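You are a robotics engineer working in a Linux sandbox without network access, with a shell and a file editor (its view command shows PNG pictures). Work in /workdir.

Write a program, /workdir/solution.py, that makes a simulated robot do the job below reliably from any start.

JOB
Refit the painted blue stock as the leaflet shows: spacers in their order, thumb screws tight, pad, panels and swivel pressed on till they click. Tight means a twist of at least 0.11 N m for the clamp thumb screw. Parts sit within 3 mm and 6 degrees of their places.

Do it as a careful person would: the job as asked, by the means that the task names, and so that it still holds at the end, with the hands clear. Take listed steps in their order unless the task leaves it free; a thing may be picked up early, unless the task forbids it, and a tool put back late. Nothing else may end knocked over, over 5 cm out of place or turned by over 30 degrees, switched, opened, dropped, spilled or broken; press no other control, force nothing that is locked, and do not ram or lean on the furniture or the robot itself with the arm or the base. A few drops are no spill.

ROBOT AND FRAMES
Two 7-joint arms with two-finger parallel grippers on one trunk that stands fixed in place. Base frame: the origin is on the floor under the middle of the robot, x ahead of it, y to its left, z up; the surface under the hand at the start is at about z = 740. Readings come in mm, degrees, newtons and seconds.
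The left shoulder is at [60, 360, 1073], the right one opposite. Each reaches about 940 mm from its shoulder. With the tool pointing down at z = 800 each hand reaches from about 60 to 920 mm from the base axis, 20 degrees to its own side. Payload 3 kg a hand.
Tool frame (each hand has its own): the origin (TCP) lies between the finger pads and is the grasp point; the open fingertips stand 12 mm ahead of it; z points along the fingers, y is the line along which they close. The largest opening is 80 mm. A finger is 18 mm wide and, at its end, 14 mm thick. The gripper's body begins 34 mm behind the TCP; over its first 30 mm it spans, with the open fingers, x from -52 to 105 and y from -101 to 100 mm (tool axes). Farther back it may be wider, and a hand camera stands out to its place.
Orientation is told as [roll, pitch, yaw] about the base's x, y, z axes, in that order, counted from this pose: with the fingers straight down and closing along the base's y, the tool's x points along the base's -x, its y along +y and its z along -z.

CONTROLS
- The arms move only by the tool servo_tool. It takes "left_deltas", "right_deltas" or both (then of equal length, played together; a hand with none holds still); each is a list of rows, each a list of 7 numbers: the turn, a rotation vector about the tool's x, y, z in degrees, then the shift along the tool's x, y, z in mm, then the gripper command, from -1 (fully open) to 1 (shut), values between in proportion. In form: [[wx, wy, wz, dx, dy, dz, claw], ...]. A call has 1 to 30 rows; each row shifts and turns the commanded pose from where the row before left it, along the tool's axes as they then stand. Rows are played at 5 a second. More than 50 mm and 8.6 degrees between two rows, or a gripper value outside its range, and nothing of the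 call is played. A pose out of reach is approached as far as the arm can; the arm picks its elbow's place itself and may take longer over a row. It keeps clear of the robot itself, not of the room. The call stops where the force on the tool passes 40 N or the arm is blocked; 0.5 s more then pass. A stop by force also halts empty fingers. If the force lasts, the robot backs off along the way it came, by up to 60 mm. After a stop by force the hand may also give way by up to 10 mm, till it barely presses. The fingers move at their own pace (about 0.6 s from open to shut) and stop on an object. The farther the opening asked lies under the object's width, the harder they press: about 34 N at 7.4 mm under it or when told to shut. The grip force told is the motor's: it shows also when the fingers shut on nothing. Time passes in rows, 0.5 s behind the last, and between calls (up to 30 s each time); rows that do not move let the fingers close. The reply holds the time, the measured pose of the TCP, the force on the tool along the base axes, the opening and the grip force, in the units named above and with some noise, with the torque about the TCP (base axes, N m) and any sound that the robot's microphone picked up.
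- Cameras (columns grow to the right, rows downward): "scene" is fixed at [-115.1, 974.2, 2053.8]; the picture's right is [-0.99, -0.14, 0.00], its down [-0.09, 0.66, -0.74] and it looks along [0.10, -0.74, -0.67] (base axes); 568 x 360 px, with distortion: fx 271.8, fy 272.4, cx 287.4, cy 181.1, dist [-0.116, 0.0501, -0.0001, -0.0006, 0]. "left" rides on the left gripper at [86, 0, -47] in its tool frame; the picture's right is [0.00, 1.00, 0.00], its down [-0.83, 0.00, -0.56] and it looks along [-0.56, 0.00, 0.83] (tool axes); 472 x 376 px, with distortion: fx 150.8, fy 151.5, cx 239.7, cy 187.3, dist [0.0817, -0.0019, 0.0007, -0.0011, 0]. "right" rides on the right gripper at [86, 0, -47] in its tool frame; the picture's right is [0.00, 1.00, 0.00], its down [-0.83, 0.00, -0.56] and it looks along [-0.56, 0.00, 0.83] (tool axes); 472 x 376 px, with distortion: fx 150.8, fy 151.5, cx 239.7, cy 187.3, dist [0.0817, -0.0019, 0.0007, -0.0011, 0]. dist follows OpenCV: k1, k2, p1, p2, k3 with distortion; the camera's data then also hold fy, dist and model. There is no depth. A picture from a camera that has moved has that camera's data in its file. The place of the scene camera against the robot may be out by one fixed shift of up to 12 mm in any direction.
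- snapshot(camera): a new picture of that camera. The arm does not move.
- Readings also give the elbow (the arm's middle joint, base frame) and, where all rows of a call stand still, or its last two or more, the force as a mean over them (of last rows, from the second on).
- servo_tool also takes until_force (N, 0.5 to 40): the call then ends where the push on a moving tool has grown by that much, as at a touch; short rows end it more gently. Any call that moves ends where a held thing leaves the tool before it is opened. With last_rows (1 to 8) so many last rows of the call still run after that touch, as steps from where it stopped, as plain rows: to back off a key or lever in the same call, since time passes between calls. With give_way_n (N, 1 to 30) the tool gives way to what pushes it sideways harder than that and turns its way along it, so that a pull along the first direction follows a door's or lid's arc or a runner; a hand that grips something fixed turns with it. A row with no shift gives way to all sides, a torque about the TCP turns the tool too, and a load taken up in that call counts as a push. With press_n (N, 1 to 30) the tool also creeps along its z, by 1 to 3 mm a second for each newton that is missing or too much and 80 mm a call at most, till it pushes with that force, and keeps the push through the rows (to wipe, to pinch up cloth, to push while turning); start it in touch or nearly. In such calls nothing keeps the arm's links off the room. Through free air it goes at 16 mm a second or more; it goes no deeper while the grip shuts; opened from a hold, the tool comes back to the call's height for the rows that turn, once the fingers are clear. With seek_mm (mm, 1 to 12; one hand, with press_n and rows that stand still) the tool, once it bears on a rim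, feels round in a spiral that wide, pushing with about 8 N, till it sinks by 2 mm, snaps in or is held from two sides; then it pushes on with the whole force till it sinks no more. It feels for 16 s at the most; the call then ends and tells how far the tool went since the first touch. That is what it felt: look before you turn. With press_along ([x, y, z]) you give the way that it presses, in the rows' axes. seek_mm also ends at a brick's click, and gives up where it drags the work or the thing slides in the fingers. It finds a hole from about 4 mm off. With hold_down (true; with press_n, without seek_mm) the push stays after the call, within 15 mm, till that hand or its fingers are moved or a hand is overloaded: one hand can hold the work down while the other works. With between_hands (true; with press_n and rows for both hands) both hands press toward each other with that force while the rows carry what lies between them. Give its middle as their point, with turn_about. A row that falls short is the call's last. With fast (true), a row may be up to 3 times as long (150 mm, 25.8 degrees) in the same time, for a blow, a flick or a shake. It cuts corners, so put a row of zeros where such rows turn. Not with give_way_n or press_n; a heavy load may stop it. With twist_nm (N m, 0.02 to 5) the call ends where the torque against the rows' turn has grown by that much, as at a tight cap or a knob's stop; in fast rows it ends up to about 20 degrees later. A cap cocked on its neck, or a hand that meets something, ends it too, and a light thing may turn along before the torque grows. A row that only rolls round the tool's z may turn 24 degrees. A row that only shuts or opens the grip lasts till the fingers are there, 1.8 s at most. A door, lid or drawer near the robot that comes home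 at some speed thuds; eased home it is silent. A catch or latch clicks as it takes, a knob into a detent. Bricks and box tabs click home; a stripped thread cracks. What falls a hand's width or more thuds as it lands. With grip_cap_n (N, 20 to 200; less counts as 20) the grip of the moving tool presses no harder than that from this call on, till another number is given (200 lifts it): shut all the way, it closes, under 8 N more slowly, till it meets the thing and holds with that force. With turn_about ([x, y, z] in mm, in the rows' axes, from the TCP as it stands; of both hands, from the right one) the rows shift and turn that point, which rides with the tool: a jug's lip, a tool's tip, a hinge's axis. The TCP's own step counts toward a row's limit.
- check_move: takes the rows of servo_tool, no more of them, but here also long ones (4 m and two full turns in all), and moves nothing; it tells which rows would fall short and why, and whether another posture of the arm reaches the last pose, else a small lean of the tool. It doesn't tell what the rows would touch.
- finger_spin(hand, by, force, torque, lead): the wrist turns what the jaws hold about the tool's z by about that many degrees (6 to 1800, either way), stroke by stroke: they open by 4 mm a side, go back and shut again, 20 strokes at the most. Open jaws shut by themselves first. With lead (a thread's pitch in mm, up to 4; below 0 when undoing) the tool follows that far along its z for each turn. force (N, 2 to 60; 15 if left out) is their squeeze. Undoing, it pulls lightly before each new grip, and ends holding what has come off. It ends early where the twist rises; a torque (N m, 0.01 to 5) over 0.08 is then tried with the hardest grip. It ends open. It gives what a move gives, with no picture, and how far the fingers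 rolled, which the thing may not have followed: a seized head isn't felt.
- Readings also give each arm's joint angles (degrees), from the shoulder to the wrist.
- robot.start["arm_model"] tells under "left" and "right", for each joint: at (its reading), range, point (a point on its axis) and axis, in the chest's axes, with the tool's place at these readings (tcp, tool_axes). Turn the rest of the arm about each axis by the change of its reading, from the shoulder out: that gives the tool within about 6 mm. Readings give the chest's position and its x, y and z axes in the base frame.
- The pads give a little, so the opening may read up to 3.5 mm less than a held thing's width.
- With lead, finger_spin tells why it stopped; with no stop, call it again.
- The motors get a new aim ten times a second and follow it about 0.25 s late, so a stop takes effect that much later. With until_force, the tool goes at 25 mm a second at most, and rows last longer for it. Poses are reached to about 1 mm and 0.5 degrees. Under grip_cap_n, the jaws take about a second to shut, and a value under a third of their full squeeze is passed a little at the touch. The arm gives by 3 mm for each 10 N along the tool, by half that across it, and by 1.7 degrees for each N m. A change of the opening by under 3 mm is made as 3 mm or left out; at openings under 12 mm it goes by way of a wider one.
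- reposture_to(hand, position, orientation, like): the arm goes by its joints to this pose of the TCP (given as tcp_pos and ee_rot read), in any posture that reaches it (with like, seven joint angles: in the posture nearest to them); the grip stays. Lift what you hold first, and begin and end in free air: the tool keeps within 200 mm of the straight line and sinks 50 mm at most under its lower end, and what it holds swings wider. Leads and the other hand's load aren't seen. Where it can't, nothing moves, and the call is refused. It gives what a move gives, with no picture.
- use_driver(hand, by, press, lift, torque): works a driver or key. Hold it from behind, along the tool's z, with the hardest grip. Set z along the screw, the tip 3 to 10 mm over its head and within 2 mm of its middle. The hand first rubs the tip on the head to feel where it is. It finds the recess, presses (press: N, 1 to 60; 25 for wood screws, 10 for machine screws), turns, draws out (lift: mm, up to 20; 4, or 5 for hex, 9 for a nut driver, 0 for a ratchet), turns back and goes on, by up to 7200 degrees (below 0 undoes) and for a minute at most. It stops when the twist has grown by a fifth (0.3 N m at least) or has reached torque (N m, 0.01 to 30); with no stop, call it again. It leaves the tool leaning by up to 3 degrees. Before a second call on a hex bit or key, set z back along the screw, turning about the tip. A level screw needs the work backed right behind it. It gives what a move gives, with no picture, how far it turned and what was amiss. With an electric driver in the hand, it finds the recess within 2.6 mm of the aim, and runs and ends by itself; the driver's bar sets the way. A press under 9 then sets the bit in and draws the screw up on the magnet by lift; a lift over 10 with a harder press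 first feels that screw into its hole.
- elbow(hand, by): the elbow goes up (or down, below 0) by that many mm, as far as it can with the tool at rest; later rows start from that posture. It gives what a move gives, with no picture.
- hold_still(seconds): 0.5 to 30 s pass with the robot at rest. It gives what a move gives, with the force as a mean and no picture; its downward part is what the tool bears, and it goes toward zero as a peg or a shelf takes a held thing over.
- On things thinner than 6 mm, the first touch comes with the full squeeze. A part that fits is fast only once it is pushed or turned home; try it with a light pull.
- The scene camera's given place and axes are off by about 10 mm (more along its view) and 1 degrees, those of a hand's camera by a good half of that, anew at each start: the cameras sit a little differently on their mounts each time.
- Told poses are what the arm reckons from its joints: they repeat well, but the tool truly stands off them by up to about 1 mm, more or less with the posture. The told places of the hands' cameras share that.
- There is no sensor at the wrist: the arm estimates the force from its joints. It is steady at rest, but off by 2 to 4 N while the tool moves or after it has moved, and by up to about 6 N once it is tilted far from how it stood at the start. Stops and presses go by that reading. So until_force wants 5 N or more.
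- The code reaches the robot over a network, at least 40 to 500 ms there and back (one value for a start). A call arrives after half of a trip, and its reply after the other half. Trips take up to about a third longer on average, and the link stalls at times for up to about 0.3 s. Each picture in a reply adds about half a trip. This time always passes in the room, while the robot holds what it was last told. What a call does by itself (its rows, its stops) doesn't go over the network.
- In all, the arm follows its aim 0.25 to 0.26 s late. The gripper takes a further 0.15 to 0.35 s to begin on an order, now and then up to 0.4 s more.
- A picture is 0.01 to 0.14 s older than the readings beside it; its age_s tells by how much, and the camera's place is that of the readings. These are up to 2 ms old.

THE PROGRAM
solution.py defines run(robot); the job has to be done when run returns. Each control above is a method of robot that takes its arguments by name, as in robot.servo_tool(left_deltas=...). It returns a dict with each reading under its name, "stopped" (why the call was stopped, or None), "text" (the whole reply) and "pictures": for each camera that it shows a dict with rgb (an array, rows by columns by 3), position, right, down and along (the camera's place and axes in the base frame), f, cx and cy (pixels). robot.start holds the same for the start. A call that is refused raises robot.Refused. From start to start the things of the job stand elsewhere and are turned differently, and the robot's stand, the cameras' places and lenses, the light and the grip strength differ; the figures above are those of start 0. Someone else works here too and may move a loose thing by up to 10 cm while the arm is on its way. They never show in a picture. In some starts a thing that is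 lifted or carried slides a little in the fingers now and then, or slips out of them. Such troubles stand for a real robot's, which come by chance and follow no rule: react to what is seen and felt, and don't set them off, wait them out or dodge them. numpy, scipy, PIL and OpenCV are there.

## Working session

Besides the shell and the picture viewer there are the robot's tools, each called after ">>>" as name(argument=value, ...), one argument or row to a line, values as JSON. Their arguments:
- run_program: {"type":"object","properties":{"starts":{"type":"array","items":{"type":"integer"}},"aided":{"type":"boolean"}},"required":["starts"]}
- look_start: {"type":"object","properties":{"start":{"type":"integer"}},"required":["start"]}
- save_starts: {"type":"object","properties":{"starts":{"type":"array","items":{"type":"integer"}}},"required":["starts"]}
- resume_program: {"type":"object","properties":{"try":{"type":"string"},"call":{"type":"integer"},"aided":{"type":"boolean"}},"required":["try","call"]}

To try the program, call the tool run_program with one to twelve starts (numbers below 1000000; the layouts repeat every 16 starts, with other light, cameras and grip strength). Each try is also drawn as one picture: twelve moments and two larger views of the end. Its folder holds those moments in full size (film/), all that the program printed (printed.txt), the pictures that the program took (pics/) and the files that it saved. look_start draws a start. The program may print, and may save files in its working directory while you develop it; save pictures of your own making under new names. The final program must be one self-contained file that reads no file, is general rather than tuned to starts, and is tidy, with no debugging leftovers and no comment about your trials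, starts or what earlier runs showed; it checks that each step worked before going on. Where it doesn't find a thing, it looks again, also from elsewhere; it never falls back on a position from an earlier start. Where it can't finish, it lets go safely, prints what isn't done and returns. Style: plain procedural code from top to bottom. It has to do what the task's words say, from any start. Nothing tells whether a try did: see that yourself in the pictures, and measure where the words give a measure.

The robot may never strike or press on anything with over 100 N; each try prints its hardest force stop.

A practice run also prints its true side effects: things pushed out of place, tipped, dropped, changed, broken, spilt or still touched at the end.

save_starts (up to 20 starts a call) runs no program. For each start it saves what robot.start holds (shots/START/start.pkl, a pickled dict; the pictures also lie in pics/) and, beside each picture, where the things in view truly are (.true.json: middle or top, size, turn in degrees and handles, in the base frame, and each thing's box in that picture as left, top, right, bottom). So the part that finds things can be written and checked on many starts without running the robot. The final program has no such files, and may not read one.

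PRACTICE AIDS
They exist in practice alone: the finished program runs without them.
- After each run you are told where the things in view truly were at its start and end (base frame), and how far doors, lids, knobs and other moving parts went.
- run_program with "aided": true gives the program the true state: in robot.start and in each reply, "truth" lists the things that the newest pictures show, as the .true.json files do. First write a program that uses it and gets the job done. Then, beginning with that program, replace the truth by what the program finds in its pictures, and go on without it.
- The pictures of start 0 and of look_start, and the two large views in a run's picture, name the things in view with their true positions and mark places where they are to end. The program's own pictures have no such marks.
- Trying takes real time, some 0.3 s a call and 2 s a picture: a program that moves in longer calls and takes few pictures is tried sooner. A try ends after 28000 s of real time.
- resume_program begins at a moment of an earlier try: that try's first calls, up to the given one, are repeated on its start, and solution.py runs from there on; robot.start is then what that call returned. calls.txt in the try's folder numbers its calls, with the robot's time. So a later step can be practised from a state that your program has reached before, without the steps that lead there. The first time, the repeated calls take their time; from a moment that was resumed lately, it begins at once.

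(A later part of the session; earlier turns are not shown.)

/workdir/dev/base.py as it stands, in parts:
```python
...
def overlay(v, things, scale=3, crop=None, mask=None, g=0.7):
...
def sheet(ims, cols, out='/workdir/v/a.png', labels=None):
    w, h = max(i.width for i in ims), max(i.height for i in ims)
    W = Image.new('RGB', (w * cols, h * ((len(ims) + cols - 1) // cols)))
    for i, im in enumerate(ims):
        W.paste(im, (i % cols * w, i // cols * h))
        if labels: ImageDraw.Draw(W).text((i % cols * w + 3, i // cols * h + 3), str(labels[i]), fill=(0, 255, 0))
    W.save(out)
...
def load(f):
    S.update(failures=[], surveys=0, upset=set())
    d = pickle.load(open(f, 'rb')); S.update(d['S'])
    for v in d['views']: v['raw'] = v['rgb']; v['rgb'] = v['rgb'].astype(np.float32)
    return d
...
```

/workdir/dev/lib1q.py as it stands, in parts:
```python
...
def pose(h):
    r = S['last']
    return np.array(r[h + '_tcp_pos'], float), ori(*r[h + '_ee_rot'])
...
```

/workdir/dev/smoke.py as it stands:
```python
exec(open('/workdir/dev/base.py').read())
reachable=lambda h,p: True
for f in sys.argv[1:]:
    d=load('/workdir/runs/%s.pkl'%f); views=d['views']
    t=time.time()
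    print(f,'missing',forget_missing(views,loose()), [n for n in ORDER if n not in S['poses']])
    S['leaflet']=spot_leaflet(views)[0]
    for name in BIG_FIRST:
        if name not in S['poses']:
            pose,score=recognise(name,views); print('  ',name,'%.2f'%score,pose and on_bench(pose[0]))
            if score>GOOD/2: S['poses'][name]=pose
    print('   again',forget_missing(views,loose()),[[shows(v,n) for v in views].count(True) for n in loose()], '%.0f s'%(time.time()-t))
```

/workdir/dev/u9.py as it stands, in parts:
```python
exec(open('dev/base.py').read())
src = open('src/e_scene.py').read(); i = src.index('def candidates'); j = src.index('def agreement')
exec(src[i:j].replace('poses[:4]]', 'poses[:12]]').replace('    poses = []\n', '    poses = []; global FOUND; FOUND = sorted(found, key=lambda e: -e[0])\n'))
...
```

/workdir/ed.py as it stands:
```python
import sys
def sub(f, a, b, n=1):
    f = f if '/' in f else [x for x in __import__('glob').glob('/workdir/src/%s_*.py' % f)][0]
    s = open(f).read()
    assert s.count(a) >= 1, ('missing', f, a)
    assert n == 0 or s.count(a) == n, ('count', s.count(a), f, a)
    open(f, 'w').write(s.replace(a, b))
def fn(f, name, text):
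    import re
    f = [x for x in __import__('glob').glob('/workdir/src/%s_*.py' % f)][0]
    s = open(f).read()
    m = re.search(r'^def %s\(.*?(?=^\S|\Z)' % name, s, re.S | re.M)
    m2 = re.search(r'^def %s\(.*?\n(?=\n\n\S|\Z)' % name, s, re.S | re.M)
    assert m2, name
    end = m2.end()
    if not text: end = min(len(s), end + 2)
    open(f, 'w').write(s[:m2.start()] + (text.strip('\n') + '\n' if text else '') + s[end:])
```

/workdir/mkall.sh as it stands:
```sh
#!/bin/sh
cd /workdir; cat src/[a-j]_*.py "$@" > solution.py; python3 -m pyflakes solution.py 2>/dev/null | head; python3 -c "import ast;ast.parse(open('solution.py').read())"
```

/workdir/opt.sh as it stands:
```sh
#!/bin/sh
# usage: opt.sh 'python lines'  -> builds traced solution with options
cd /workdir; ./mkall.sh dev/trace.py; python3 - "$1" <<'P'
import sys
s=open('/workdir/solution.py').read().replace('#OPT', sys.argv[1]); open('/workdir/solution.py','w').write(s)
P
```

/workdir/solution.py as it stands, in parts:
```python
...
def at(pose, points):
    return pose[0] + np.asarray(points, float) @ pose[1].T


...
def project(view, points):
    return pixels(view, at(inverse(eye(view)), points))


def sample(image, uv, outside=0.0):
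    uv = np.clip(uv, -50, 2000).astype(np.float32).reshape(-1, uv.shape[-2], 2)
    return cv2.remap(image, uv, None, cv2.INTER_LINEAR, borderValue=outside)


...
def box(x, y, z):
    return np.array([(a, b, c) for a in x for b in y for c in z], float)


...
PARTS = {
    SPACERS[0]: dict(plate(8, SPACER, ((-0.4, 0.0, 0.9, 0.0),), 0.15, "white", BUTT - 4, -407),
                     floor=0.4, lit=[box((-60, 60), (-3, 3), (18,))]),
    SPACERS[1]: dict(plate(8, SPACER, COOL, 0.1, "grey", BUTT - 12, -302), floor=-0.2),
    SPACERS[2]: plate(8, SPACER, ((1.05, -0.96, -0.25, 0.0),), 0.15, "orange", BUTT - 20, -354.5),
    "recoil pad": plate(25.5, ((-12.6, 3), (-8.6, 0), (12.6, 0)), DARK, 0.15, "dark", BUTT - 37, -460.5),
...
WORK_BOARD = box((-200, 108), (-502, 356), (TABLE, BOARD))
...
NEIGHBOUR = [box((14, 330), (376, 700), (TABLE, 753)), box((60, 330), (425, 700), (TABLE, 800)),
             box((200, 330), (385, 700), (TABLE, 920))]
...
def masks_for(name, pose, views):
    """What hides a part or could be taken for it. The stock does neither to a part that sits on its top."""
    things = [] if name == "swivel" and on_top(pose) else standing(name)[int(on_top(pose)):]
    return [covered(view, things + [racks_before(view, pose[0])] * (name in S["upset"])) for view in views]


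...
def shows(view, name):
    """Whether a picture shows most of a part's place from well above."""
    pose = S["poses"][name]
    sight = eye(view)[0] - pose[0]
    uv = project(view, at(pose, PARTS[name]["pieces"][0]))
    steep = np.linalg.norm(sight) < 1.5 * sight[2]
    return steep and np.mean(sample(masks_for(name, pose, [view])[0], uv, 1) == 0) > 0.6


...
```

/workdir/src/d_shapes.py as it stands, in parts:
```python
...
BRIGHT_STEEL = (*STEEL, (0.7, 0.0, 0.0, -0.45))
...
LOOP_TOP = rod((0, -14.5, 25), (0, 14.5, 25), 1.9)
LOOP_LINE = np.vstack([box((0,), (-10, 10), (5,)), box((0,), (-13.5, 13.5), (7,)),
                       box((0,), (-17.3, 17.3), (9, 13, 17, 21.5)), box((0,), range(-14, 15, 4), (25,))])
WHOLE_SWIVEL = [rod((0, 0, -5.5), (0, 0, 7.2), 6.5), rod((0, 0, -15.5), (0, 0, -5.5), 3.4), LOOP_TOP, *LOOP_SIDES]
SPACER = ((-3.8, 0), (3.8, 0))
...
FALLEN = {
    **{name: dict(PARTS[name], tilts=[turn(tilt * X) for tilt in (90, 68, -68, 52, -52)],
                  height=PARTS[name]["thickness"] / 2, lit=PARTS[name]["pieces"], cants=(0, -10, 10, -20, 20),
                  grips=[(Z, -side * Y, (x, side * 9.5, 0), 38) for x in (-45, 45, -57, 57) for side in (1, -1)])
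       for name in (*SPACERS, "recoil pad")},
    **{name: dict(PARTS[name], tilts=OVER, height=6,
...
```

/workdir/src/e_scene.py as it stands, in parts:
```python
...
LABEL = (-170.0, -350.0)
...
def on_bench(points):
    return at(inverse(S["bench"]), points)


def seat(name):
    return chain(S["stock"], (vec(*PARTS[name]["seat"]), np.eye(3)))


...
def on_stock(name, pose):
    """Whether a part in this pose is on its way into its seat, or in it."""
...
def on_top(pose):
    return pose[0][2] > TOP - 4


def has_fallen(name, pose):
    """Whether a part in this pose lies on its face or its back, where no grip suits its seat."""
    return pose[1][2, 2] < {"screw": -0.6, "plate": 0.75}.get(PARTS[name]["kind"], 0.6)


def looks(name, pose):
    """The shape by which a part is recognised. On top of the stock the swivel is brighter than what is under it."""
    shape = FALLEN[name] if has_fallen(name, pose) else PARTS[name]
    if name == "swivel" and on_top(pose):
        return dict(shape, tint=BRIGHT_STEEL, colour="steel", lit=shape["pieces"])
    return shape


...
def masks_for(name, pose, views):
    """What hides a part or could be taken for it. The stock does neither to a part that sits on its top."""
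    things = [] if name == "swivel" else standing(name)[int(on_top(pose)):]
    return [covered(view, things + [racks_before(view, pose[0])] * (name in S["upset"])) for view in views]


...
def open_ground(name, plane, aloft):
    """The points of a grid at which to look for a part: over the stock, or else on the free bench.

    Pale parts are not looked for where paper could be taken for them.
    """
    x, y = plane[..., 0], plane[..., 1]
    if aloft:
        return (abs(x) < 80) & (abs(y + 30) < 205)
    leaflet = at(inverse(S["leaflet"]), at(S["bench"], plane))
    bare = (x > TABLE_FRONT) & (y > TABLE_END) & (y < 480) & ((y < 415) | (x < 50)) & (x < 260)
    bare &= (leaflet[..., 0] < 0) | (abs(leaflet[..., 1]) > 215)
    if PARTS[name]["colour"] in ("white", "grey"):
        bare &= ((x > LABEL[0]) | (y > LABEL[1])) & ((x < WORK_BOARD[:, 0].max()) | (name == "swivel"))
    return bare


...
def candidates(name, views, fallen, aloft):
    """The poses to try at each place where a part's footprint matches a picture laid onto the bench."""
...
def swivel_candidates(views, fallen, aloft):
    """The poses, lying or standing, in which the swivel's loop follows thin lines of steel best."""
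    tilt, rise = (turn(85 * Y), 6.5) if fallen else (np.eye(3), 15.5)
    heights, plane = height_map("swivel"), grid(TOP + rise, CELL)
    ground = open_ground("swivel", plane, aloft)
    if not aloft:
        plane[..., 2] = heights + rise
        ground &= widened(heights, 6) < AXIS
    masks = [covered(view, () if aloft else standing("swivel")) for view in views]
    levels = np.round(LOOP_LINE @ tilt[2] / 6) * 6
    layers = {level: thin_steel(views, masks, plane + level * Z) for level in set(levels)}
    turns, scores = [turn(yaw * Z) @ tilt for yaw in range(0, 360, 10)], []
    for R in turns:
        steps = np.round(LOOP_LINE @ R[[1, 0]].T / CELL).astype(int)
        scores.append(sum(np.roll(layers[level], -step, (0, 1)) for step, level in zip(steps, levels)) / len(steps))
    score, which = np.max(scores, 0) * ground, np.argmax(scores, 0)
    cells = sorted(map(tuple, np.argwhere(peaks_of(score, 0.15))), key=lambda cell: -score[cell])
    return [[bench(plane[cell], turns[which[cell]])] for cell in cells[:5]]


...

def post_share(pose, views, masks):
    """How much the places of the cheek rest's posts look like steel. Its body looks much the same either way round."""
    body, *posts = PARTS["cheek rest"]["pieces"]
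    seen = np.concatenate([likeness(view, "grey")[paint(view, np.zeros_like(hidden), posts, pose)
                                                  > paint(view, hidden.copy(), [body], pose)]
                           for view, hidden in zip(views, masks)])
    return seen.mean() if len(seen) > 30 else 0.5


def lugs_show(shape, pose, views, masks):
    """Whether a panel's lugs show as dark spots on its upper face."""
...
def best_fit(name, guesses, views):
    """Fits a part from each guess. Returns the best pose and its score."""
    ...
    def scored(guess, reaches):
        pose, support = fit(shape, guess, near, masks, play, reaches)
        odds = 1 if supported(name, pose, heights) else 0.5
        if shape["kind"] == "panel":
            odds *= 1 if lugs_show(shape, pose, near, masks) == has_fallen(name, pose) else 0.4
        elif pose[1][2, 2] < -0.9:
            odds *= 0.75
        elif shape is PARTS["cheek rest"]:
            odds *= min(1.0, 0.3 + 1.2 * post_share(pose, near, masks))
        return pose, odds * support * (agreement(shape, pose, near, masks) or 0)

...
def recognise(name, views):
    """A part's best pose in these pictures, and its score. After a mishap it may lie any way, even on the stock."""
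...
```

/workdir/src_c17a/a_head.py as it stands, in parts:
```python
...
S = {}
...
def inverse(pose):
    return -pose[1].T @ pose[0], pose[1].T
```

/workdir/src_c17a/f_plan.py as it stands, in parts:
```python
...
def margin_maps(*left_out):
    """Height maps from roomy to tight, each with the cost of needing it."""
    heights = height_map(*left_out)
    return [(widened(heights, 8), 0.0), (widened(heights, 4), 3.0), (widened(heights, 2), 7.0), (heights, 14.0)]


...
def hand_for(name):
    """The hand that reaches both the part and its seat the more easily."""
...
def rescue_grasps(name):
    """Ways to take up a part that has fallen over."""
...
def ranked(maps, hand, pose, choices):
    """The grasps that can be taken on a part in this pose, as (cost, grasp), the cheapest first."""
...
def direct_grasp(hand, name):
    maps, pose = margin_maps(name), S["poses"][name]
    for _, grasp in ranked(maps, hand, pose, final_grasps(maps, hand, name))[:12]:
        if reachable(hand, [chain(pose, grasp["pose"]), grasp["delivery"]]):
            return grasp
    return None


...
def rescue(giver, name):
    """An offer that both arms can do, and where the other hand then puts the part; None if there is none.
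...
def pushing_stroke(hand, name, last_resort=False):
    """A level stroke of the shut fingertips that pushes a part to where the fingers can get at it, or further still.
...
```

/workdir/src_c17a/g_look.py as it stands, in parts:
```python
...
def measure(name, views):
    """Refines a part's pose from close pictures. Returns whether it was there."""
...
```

View /workdir/v/a.png

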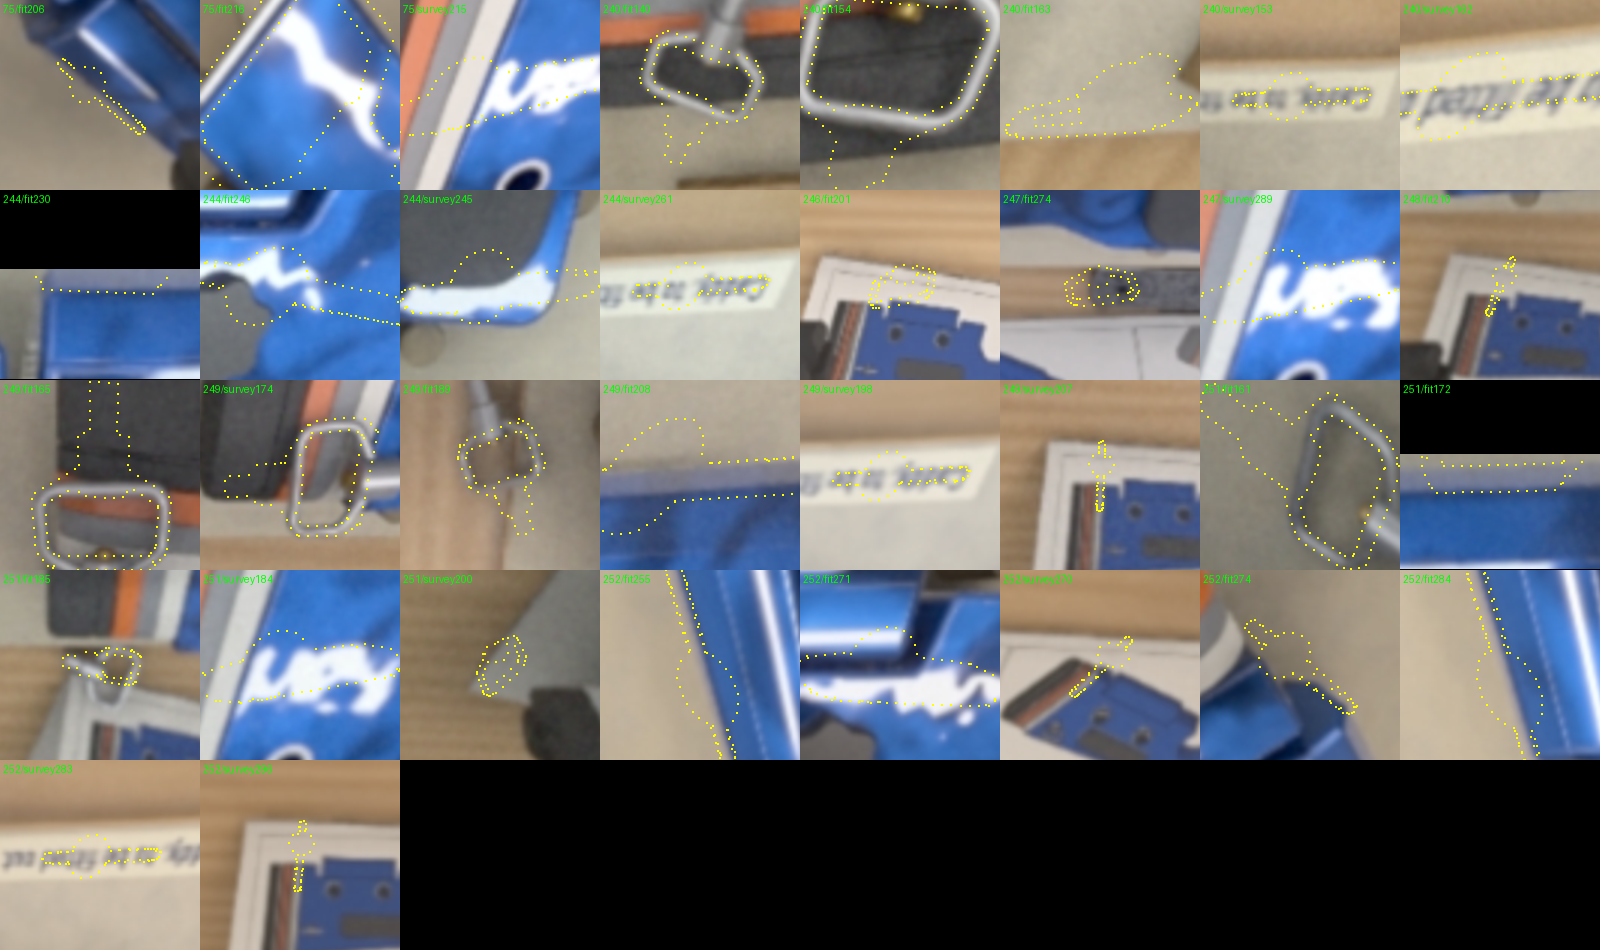

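```bash
cd /workdir && cat > /tmp/e3.py <<'E'
exec(open('ed.py').read())
sub('e', '''things = [] if name == "swivel" else''', '''things = [] if name == "swivel" and on_top(pose) else''')
sub('d', '''LOOP_LINE = np.vstack([box((0,), (-10, 10), (5,)), box((0,), (-13.5, 13.5), (7,)),
                       box((0,), (-17.3, 17.3), (9, 13, 17, 21.5)), box((0,), range(-14, 15, 4), (25,))])
''', '''LOOP_AND_STEM = np.vstack([box((0,), (0,), (-14, -11, -8)), box((0,), (-10, 10), (5,)), box((0,), (-13.5, 13.5), (7,)),
                           box((0,), (-17.3, 17.3), (9, 13, 17, 21.5)), box((0,), range(-14, 15, 4), (25,))])
''')
s = open('src/e_scene.py').read().replace('LOOP_LINE', 'LOOP_AND_STEM').replace("swivel's loop follows thin", "swivel's loop and stem follow thin"); open('src/e_scene.py', 'w').write(s)
sub('e', '''        bare &= ((x > LABEL[0]) | (y > LABEL[1])) & ((x < WORK_BOARD[:, 0].max()) | (name == "swivel"))
''', '''        bare &= ((x > LABEL[0]) | (y > LABEL[1])) & (y < NEIGHBOUR[0][:, 1].min())
        bare &= (x < WORK_BOARD[:, 0].max()) | (name == "swivel")
''')
sub('e', '''def post_share(pose, views, masks):''', '''def share_seen(points, views, masks):
    return np.mean([sample(hidden, project(view, points), 1) == 0 for view, hidden in zip(views, masks)])


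def post_share(pose, views, masks):''')
sub('e', '''        elif pose[1][2, 2] < -0.9:
''', '''        elif shape["kind"] == "swivel":
            odds *= min(1.0, 1.5 * share_seen(at(pose, LOOP_AND_STEM), near, masks))
        elif pose[1][2, 2] < -0.9:
''')
sub('g', '''    uv = project(view, at(pose, PARTS[name]["pieces"][0]))
    steep = np.linalg.norm(sight) < 1.5 * sight[2]
    return steep and np.mean(sample(masks_for(name, pose, [view])[0], uv, 1) == 0) > 0.6
''', '''    steep = np.linalg.norm(sight) < 1.5 * sight[2]
    return steep and share_seen(at(pose, PARTS[name]["pieces"][0]), [view], masks_for(name, pose, [view])) > 0.6
''')
E
python3 /tmp/e3.py; ./mkall.sh; awk 'length>120' solution.py; export OMP_NUM_THREADS=1 OPENBLAS_NUM_THREADS=1; python3 dev/sw.py | cut -c1-90
```

```text
start75/fit206         good [0.46 e1.6 f0]  bad [0.10 e73 f0 t1]  n=20 7s
start75/fit216         good [0.48 e1.8 f0]  bad [0.05 e21 f1 t0]  n=20 6s
start75/survey215      good [0.32 e2.2 f0]  bad [0.11 e326 f0 t1]  n=20 7s
start240/fit140        good [0.46 e2.2 f1]  bad [0.23 e20 f1 t1]  n=20 5s
start240/fit154        good [0.43 e2.2 f1]  bad [0.19 e19 f1 t1]  n=15 4s
start240/fit163        good []  bad [0.00 e589 f1 t0]  n=2 5s
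start240/survey153     good [0.33 e2.8 f1]  bad [0.13 e385 f0 t0]  n=17 8s
start240/survey162     good [0.26 e2.5 f1, 0.10 e5.9 f1]  bad [0.21 e305 f0 t0]  n=20 8s
start244/fit230        good [0.24 e2.2 f0]  bad [0.14 e239 f0 t0]  n=19 5s
start244/fit246        good [0.24 e1.3 f0]  bad [0.14 e239 f0 t0]  n=20 5s
start244/survey245     good []  bad [0.17 e278 f0 t0]  n=20 7s
start244/survey261     good [0.35 e2.0 f0]  bad [0.17 e207 f0 t0]  n=20 7s
start246/fit201        good []  bad [0.12 e376 f0 t0]  n=19 5s
start247/fit274        good [0.31 e1.7 f1]  bad [0.15 e20 f1 t0]  n=20 5s
start247/survey289     good [0.17 e3.7 f1]  bad [0.16 e252 f0 t1]  n=20 7s
start248/fit210        good [0.46 e3.3 f1]  bad [0.16 e343 f0 t0]  n=20 5s
start249/fit165        good [0.34 e1.5 f1]  bad [0.17 e21 f1 t1]  n=20 5s
start249/survey174     good [0.28 e0.6 f1, 0.10 e7.7 f1]  bad [0.13 e48 f0 t0]  n=20 7s
start249/fit189        good [0.35 e1.8 f1]  bad [0.12 e19 f1 t0]  n=20 5s
start249/fit208        good []  bad [0.12 e202 f0 t0]  n=20 5s
start249/survey198     good [0.07 e4.7 f1]  bad [0.16 e145 f0 t0]  n=20 7s
start249/survey207     good [0.14 e5.1 f1, 0.09 e7.0 f1]  bad [0.15 e140 f0 t0]  n=20 7s
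start251/fit161        good [0.40 e0.5 f1]  bad [0.14 e20 f1 t0]  n=20 5s
start251/fit172        good [0.22 e3.4 f1]  bad [0.13 e197 f0 t1]  n=20 5s
start251/fit185        good [0.08 e7.6 f1, 0.05 e5.7 f1]  bad [0.32 e252 f0 t0]  n=20 5s
start251/survey184     good [0.10 e8.2 f1, 0.09 e3.3 f1]  bad [0.17 e22 f0 t0]  n=20 7s
start251/survey200     good [0.07 e6.5 f1, 0.03 e4.1 f0]  bad [0.15 e146 f0 t0]  n=20 7s
start252/fit255        good [0.26 e2.2 f0]  bad [0.07 e215 f0 t0]  n=20 5s
start252/fit271        good [0.31 e2.0 f0]  bad [0.10 e216 f1 t0]  n=20 5s
start252/survey270     good [0.05 e7.1 f0]  bad [0.14 e221 f0 t0]  n=20 7s
start252/fit274        good [0.07 e5.6 f1]  bad [0.07 e114 f0 t0]  n=19 5s
start252/fit284        good [0.31 e1.0 f1]  bad [0.13 e9 f1 t1]  n=20 5s
start252/survey283     good [0.28 e2.9 f1]  bad [0.15 e184 f0 t0]  n=20 8s
start252/survey296     good [0.30 e2.0 f1]  bad [0.15 e183 f0 t0]  n=12 7s
```

```bash
cd /workdir && cat > dev/sw3.py <<'E'
exec(open('dev/base.py').read())
import multiprocessing as mp
fs = []
for r in sorted(glob.glob('runs/09[0-3]_*') + glob.glob('runs/08[6-9]_*')):
    L = sorted(glob.glob(r + '/fit*.pkl'))[-3:]
    fs += L
def one(f):
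    d = load(f)
    if d['name'] != 'swivel' or 'swivel' in S['upset']: return None
    old, osc = d['result']; seated = on_stock('swivel', old)
    pose, sc = best_fit('swivel', d['guesses'], d['views'])
    return seated, osc, sc, np.abs(at(inverse(seat('swivel')), old[0])).max(), np.abs(at(inverse(seat('swivel')), pose[0])).max(), np.linalg.norm(old[0] - pose[0]), f
with mp.Pool(2) as pool: R = [r for r in pool.map(one, fs, 2) if r]
for s in (True, False):
    A = np.array([r[1:6] for r in R if r[0] == s], float)
    print('seated' if s else 'home', len(A), 'min', A.min(0), 'median', np.median(A, 0), 'max', A.max(0))
E
export OMP_NUM_THREADS=1 OPENBLAS_NUM_THREADS=1; python3 dev/sw3.py
cat > dev/sw4.py <<'E'
exec(open('dev/base.py').read())
import multiprocessing as mp
def reachable(*a, **k): return True
def one(f):
    d = load('runs/%s.pkl' % f); S['upset'].add('swivel'); S['poses'].pop('swivel', None)
    pose, sc = recognise('swivel', d['views']); S['poses']['swivel'] = pose; hand = hand_for('swivel'); t0 = time.time()
    if not has_fallen('swivel', pose):
        g = direct_grasp(hand, 'swivel'); return f, hand, 'upright', bool(g), g and g['width']
    n = len(ranked(margin_maps('swivel'), hand, pose, rescue_grasps('swivel')))
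    plan = rescue(hand, 'swivel'); st = None if plan else pushing_stroke(hand, 'swivel')
    return f, hand, on_bench(pose[0]).round(), 'grasps', n, 'plan', bool(plan), 'push', st and st[1].round(), '%.0fs' % (time.time() - t0)
fs = '081_start75/fit206 093_start240/fit140 094_start244/fit230 094_start247/fit274 094_start248/fit210 094_start249/fit165 094_start249/fit189 094_start251/fit161 094_start251/fit172 094_start252/fit255 094_start252/fit284'.split()
with mp.Pool(2) as pool:
    for r in pool.map(one, fs, 1): print(*r)
E
python3 dev/sw4.py
```

```text
seated 25 min [0.47 0.21 0.23 0.16 0.05] median [0.56 0.28 0.76 0.56 0.79] max [0.71 0.32 3.05 2.12 2.92]
home 25 min [  0.36   0.36 341.32 341.31   0.01] median [  0.45   0.45 343.46 343.43   0.03] max [  0.5    0.49 346.6  346.6    0.09]
081_start75/fit206 left upright True 12.8
093_start240/fit140 left [ -13. -186.  813.] grasps 16 plan True push None 4s
094_start244/fit230 left upright True 12.8
094_start247/fit274 left [-47.  70. 760.] grasps 0 plan False push None 2s
094_start248/fit210 left [-110.   51.  757.] grasps 6 plan True push None 1s
094_start249/fit165 right [  52. -167.  812.] grasps 8 plan True push None 2s
094_start249/fit189 right [ 121. -136.  749.] grasps 0 plan False push None 1s
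094_start251/fit161 right [-108.   87.  759.] grasps 0 plan False push [-77. -20.   0.] 8s
094_start251/fit172 right [ 129. -197.  745.] grasps 0 plan False push None 1s
094_start252/fit255 left upright True 12.8
094_start252/fit284 left [  24. -175.  812.] grasps 42 plan True push None 4s
```

```bash
cd /workdir && cat > /tmp/e4.py <<'E'
exec(open('ed.py').read())
fn('e', 'looks', '''def looks(name, pose):
    """The shape by which a part is recognised. Dropped onto the stock, the swivel stands out by its brightness."""
    shape = FALLEN[name] if has_fallen(name, pose) else PARTS[name]
    if name == "swivel" and on_top(pose) and not on_stock(name, pose):
        return dict(shape, tint=BRIGHT_STEEL, colour="steel", lit=shape["pieces"], stands_out=True)
    return shape
''')
sub('e', '''things = [] if name == "swivel" and on_top(pose) else''', '''things = [] if "stands_out" in looks(name, pose) else''')
E
python3 /tmp/e4.py; ./mkall.sh; export OMP_NUM_THREADS=1 OPENBLAS_NUM_THREADS=1; python3 dev/sw3.py; python3 dev/sw.py 244/fit 252/fit255 240/fit140 | cut -c1-90; python3 dev/smoke.py 057_start35/survey021 | tail -7
cat > dev/pn.py <<'E'
exec(open('dev/base.py').read())
import multiprocessing as mp
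fs = sorted(glob.glob('runs/094_*/fit*.pkl') + glob.glob('runs/093_*/fit*.pkl'))
def one(f):
    d = pickle.load(open(f, 'rb'))
    if 'panel' not in d['name']: return None
    T = [t for t in d['truth'] if d['name'].split()[0] in t['name']]
    if not T: return None
    d = load(f); name = d['name']
    if name not in S['poses']: return None
    if np.linalg.norm(S['poses'][name][0] - T[0]['centre']) > 25: return None
    ok = measure(name, d['views'])
    if not ok: return f, name, 'LOST', T[0]['tilt'], T[0]['centre']
    pose = S['poses'][name]; P = PARTS[name]['points']; e = np.linalg.norm(at(pose, (P.min(0) + P.max(0)) / 2) - T[0]['centre'])
    tilt = np.degrees(np.arccos(np.clip(pose[1][2, 2], -1, 1)))
    return f, name, 'ok' if e < 4 and abs(tilt - T[0]['tilt']) < 25 else 'BAD', T[0]['tilt'], round(tilt), round(e, 1)
with mp.Pool(2) as pool: R = [r for r in pool.map(one, fs, 4) if r]
print(len(R), sum(r[2] == 'ok' for r in R))
for r in R:
    if r[2] != 'ok': print(*r)
E
time python3 dev/pn.py
```

```text
seated 25 min [0.47 0.28 0.23 0.29 0.01] median [0.56 0.46 0.76 0.71 0.04] max [0.71 0.62 3.05 3.04 0.27]
home 25 min [  0.36   0.36 341.32 341.31   0.01] median [  0.45   0.45 343.46 343.43   0.03] max [  0.5    0.49 346.6  346.6    0.09]
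start240/fit140        good [0.46 e2.2 f1]  bad [0.23 e20 f1 t1]  n=20 6s
start244/fit230        good [0.24 e2.2 f0]  bad [0.14 e239 f0 t0]  n=19 6s
start244/fit246        good [0.24 e1.3 f0]  bad [0.14 e239 f0 t0]  n=20 6s
start252/fit255        good [0.26 e2.2 f0]  bad [0.07 e215 f0 t0]  n=20 5s
057_start35/survey021 missing False ['cheek rest', 'first thumb screw', 'second thumb screw', 'rubber panel', 'carbon panel']
   cheek rest 0.75 [-175.03 -423.06  770.06]
   carbon panel 0.39 [127.63  57.67 747.27]
   rubber panel 0.71 [-63.48 324.26 760.63]
   first thumb screw 0.60 [-161.87   11.23  766.72]
   second thumb screw 0.51 [128.51 142.98 753.94]
   again False [1, 1, 1, 0, 1, 2, 1, 2, 2, 2] 7 s
165 139
runs/094_start247/fit147.pkl carbon panel BAD 180 22 7.4
runs/094_start247/fit152.pkl carbon panel BAD 180 26 7.8
runs/094_start247/fit161.pkl carbon panel BAD 180 25 7.9
runs/094_start247/fit166.pkl carbon panel BAD 180 26 8.4
runs/094_start247/fit175.pkl carbon panel BAD 180 24 8.6
runs/094_start247/fit180.pkl carbon panel BAD 180 15 1.5
runs/094_start247/fit183.pkl carbon panel BAD 180 6 7.9
runs/094_start247/fit190.pkl carbon panel BAD 180 17 13.2
runs/094_start247/fit193.pkl carbon panel BAD 180 7 7.0
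runs/094_start247/fit197.pkl carbon panel BAD 180 12 7.3
runs/094_start247/fit207.pkl carbon panel BAD 180 7 6.1
runs/094_start247/fit213.pkl carbon panel LOST 180 [804.0, 222.0, 748.0]
runs/094_start247/fit227.pkl carbon panel LOST 180 [804.0, 222.0, 748.0]
runs/094_start247/fit233.pkl carbon panel LOST 180 [804.0, 222.0, 748.0]
runs/094_start247/fit237.pkl carbon panel BAD 180 9 15.9
runs/094_start247/fit247.pkl carbon panel BAD 180 9 8.3
runs/094_start247/fit253.pkl carbon panel BAD 180 5 5.2
runs/094_start253/fit226.pkl carbon panel BAD 0 2 4.4
runs/094_start253/fit233.pkl carbon panel BAD 180 179 5.3
runs/094_start253/fit239.pkl carbon panel LOST 180 [493.0, 252.0, 760.0]
runs/094_start253/fit244.pkl carbon panel BAD 180 2 5.2
runs/094_start253/fit250.pkl carbon panel BAD 180 1 5.5
runs/094_start253/fit256.pkl carbon panel BAD 180 1 5.5
runs/094_start253/fit262.pkl carbon panel BAD 180 1 5.6
runs/094_start253/fit268.pkl carbon panel BAD 180 3 5.2
runs/094_start253/fit273.pkl carbon panel BAD 180 1 5.6
real	0m57.934s
user	1m49.914s
sys	0m2.682s
```

```bash
cd /workdir && python3 - <<'E'
exec(open('ed.py').read())
sub('e', '''        elif shape["kind"] == "swivel":
''', '''        elif shape["kind"] == "swivel" and not on_stock(name, pose):
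''')
E
cat > dev/pn2.py <<'E'
exec(open('dev/base.py').read())
ims = []
for f in sys.argv[1:]:
    d = load('runs/%s.pkl' % f); name = d['name']; was = name in S['upset']; S['upset'].add(name)
    res = []
    for fallen, top in ((1, 1), (0, 1), (1, 0), (0, 0)):
        for g in candidates(name, d['views'], fallen, top):
            pose, sc = best_fit(name, g, d['views']); res.append((sc, fallen, top, pose))
    res.sort(key=lambda e: -e[0])
    T = [t for t in d['truth'] if name.split()[0] in t['name']]
    print(f, was, on_bench(T[0]['centre']).round(), T[0]['tilt'], [('%.2f' % e[0], e[1], e[2], on_bench(e[3][0]).round().tolist(), round(e[3][1][2, 2], 2), bool(lugs_show(PARTS[name], e[3], d['views'], masks_for(name, e[3], d['views'])))) for e in res[:2]])
    for v in d['views'][:3]: ims.append(overlay(v, [(looks(name, res[0][3]), res[0][3])], 2, (260, 260)))
sheet(ims, 6)
E
python3 dev/pn2.py 094_start247/fit147 094_start247/fit152 094_start247/fit213 094_start253/fit233 094_start253/fit239 094_start253/fit244 | sed 's/np.float64//g'
```

```text
094_start247/fit147 True [129.  80. 748.] 180 [('0.18', 0, 0, [126.0, 81.0, 747.0], (0.99), True), ('0.09', 1, 0, [127.0, 90.0, 758.0], (-0.97), False)]
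094_start247/fit152 False [129.  80. 748.] 180 [('0.17', 0, 0, [126.0, 82.0, 748.0], (0.99), True), ('0.07', 1, 0, [125.0, 93.0, 760.0], (-0.88), False)]
094_start247/fit213 False [128. 129. 748.] 180 [('0.17', 0, 0, [132.0, 128.0, 745.0], (0.99), False), ('0.16', 1, 0, [131.0, 129.0, 751.0], (-0.97), True)]
094_start253/fit233 True [-131.  110.  760.] 180 [('0.63', 1, 0, [-132.0, 109.0, 766.0], (-1.0), True), ('0.25', 0, 0, [-132.0, 109.0, 755.0], (1.0), True)]
094_start253/fit239 False [-131.  110.  760.] 180 [('0.70', 1, 0, [-133.0, 110.0, 765.0], (-1.0), True), ('0.18', 0, 0, [-257.0, 61.0, 744.0], (0.94), False)]
094_start253/fit244 False [ 25. -48. 812.] 180 [('0.72', 1, 1, [24.0, -48.0, 818.0], (-1.0), True), ('0.29', 0, 1, [24.0, -48.0, 806.0], (1.0), True)]
```

View /workdir/v/a.png

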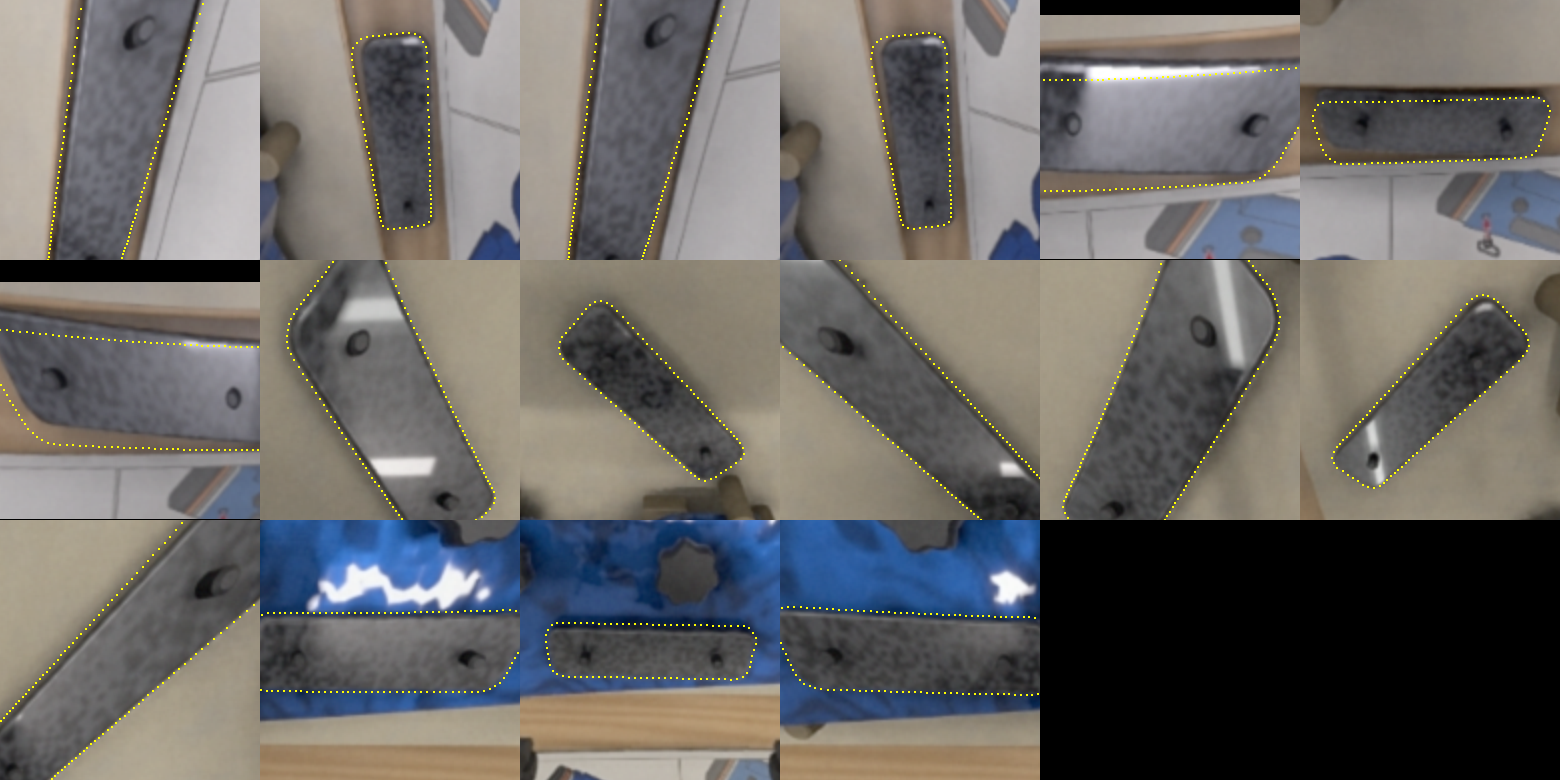

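```bash
cd /workdir && grep -n -B6 "^def run" runs/094_start244/solution.py | tail -8; ./opt.sh "SLIP=(11,0.6,9); ONLY=['swivel']; AT_SEAT=0.0; MAXTRY=10
_o = look_in_hand
def look_in_hand(hand):
    global AT_SEAT
    AT_SEAT = 0.0 if any(v[0] == -1 and DBG.get('slipped') for v in DBG.get('slip', {}).values()) else 1.0
    return _o(hand)
_l = log
def log(*a):
    if 'INJECTED' in a[0]: DBG['slipped'] = True
    _l(*a)"; grep -n "left = DBG.setdefault" dev/trace.py | cut -c150-
```

```text
--
2337-wrapf('recover', None, lambda n: log('  recover', n))
2338-wrapf('pass_on', lambda r, *a: log('  passed', S['reply']['left_joint angles'], S['reply']['right_joint angles']), lambda h, g, p: log('  pass_on', h, 'taker at', g['pose'][0], 'z', g['pose'][1][:, 2], 'to', on_bench(p[0])))
2339-def spy(hand, *keys):
2340-    q = S['robot'].snapshot(camera=hand); r = S['reply']
2341-    log('        spy', [(x['name'][:6], on_bench(x['centre']).tolist().__repr__() and np.round(on_bench(x['centre']), 1).tolist(), x['yaw'], x['tilt']) for x in DBG['truth'] if any(k in x['name'] for k in keys)])
2342-MAXTRY=7;SKIP=True;SLIP=(5,0.45,16);AT_SEAT=0.45;ONLY=ORDER[5:]
2343:def run(robot):
IP[1] and (ONLY is None or name in ONLY) else 10000])
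```

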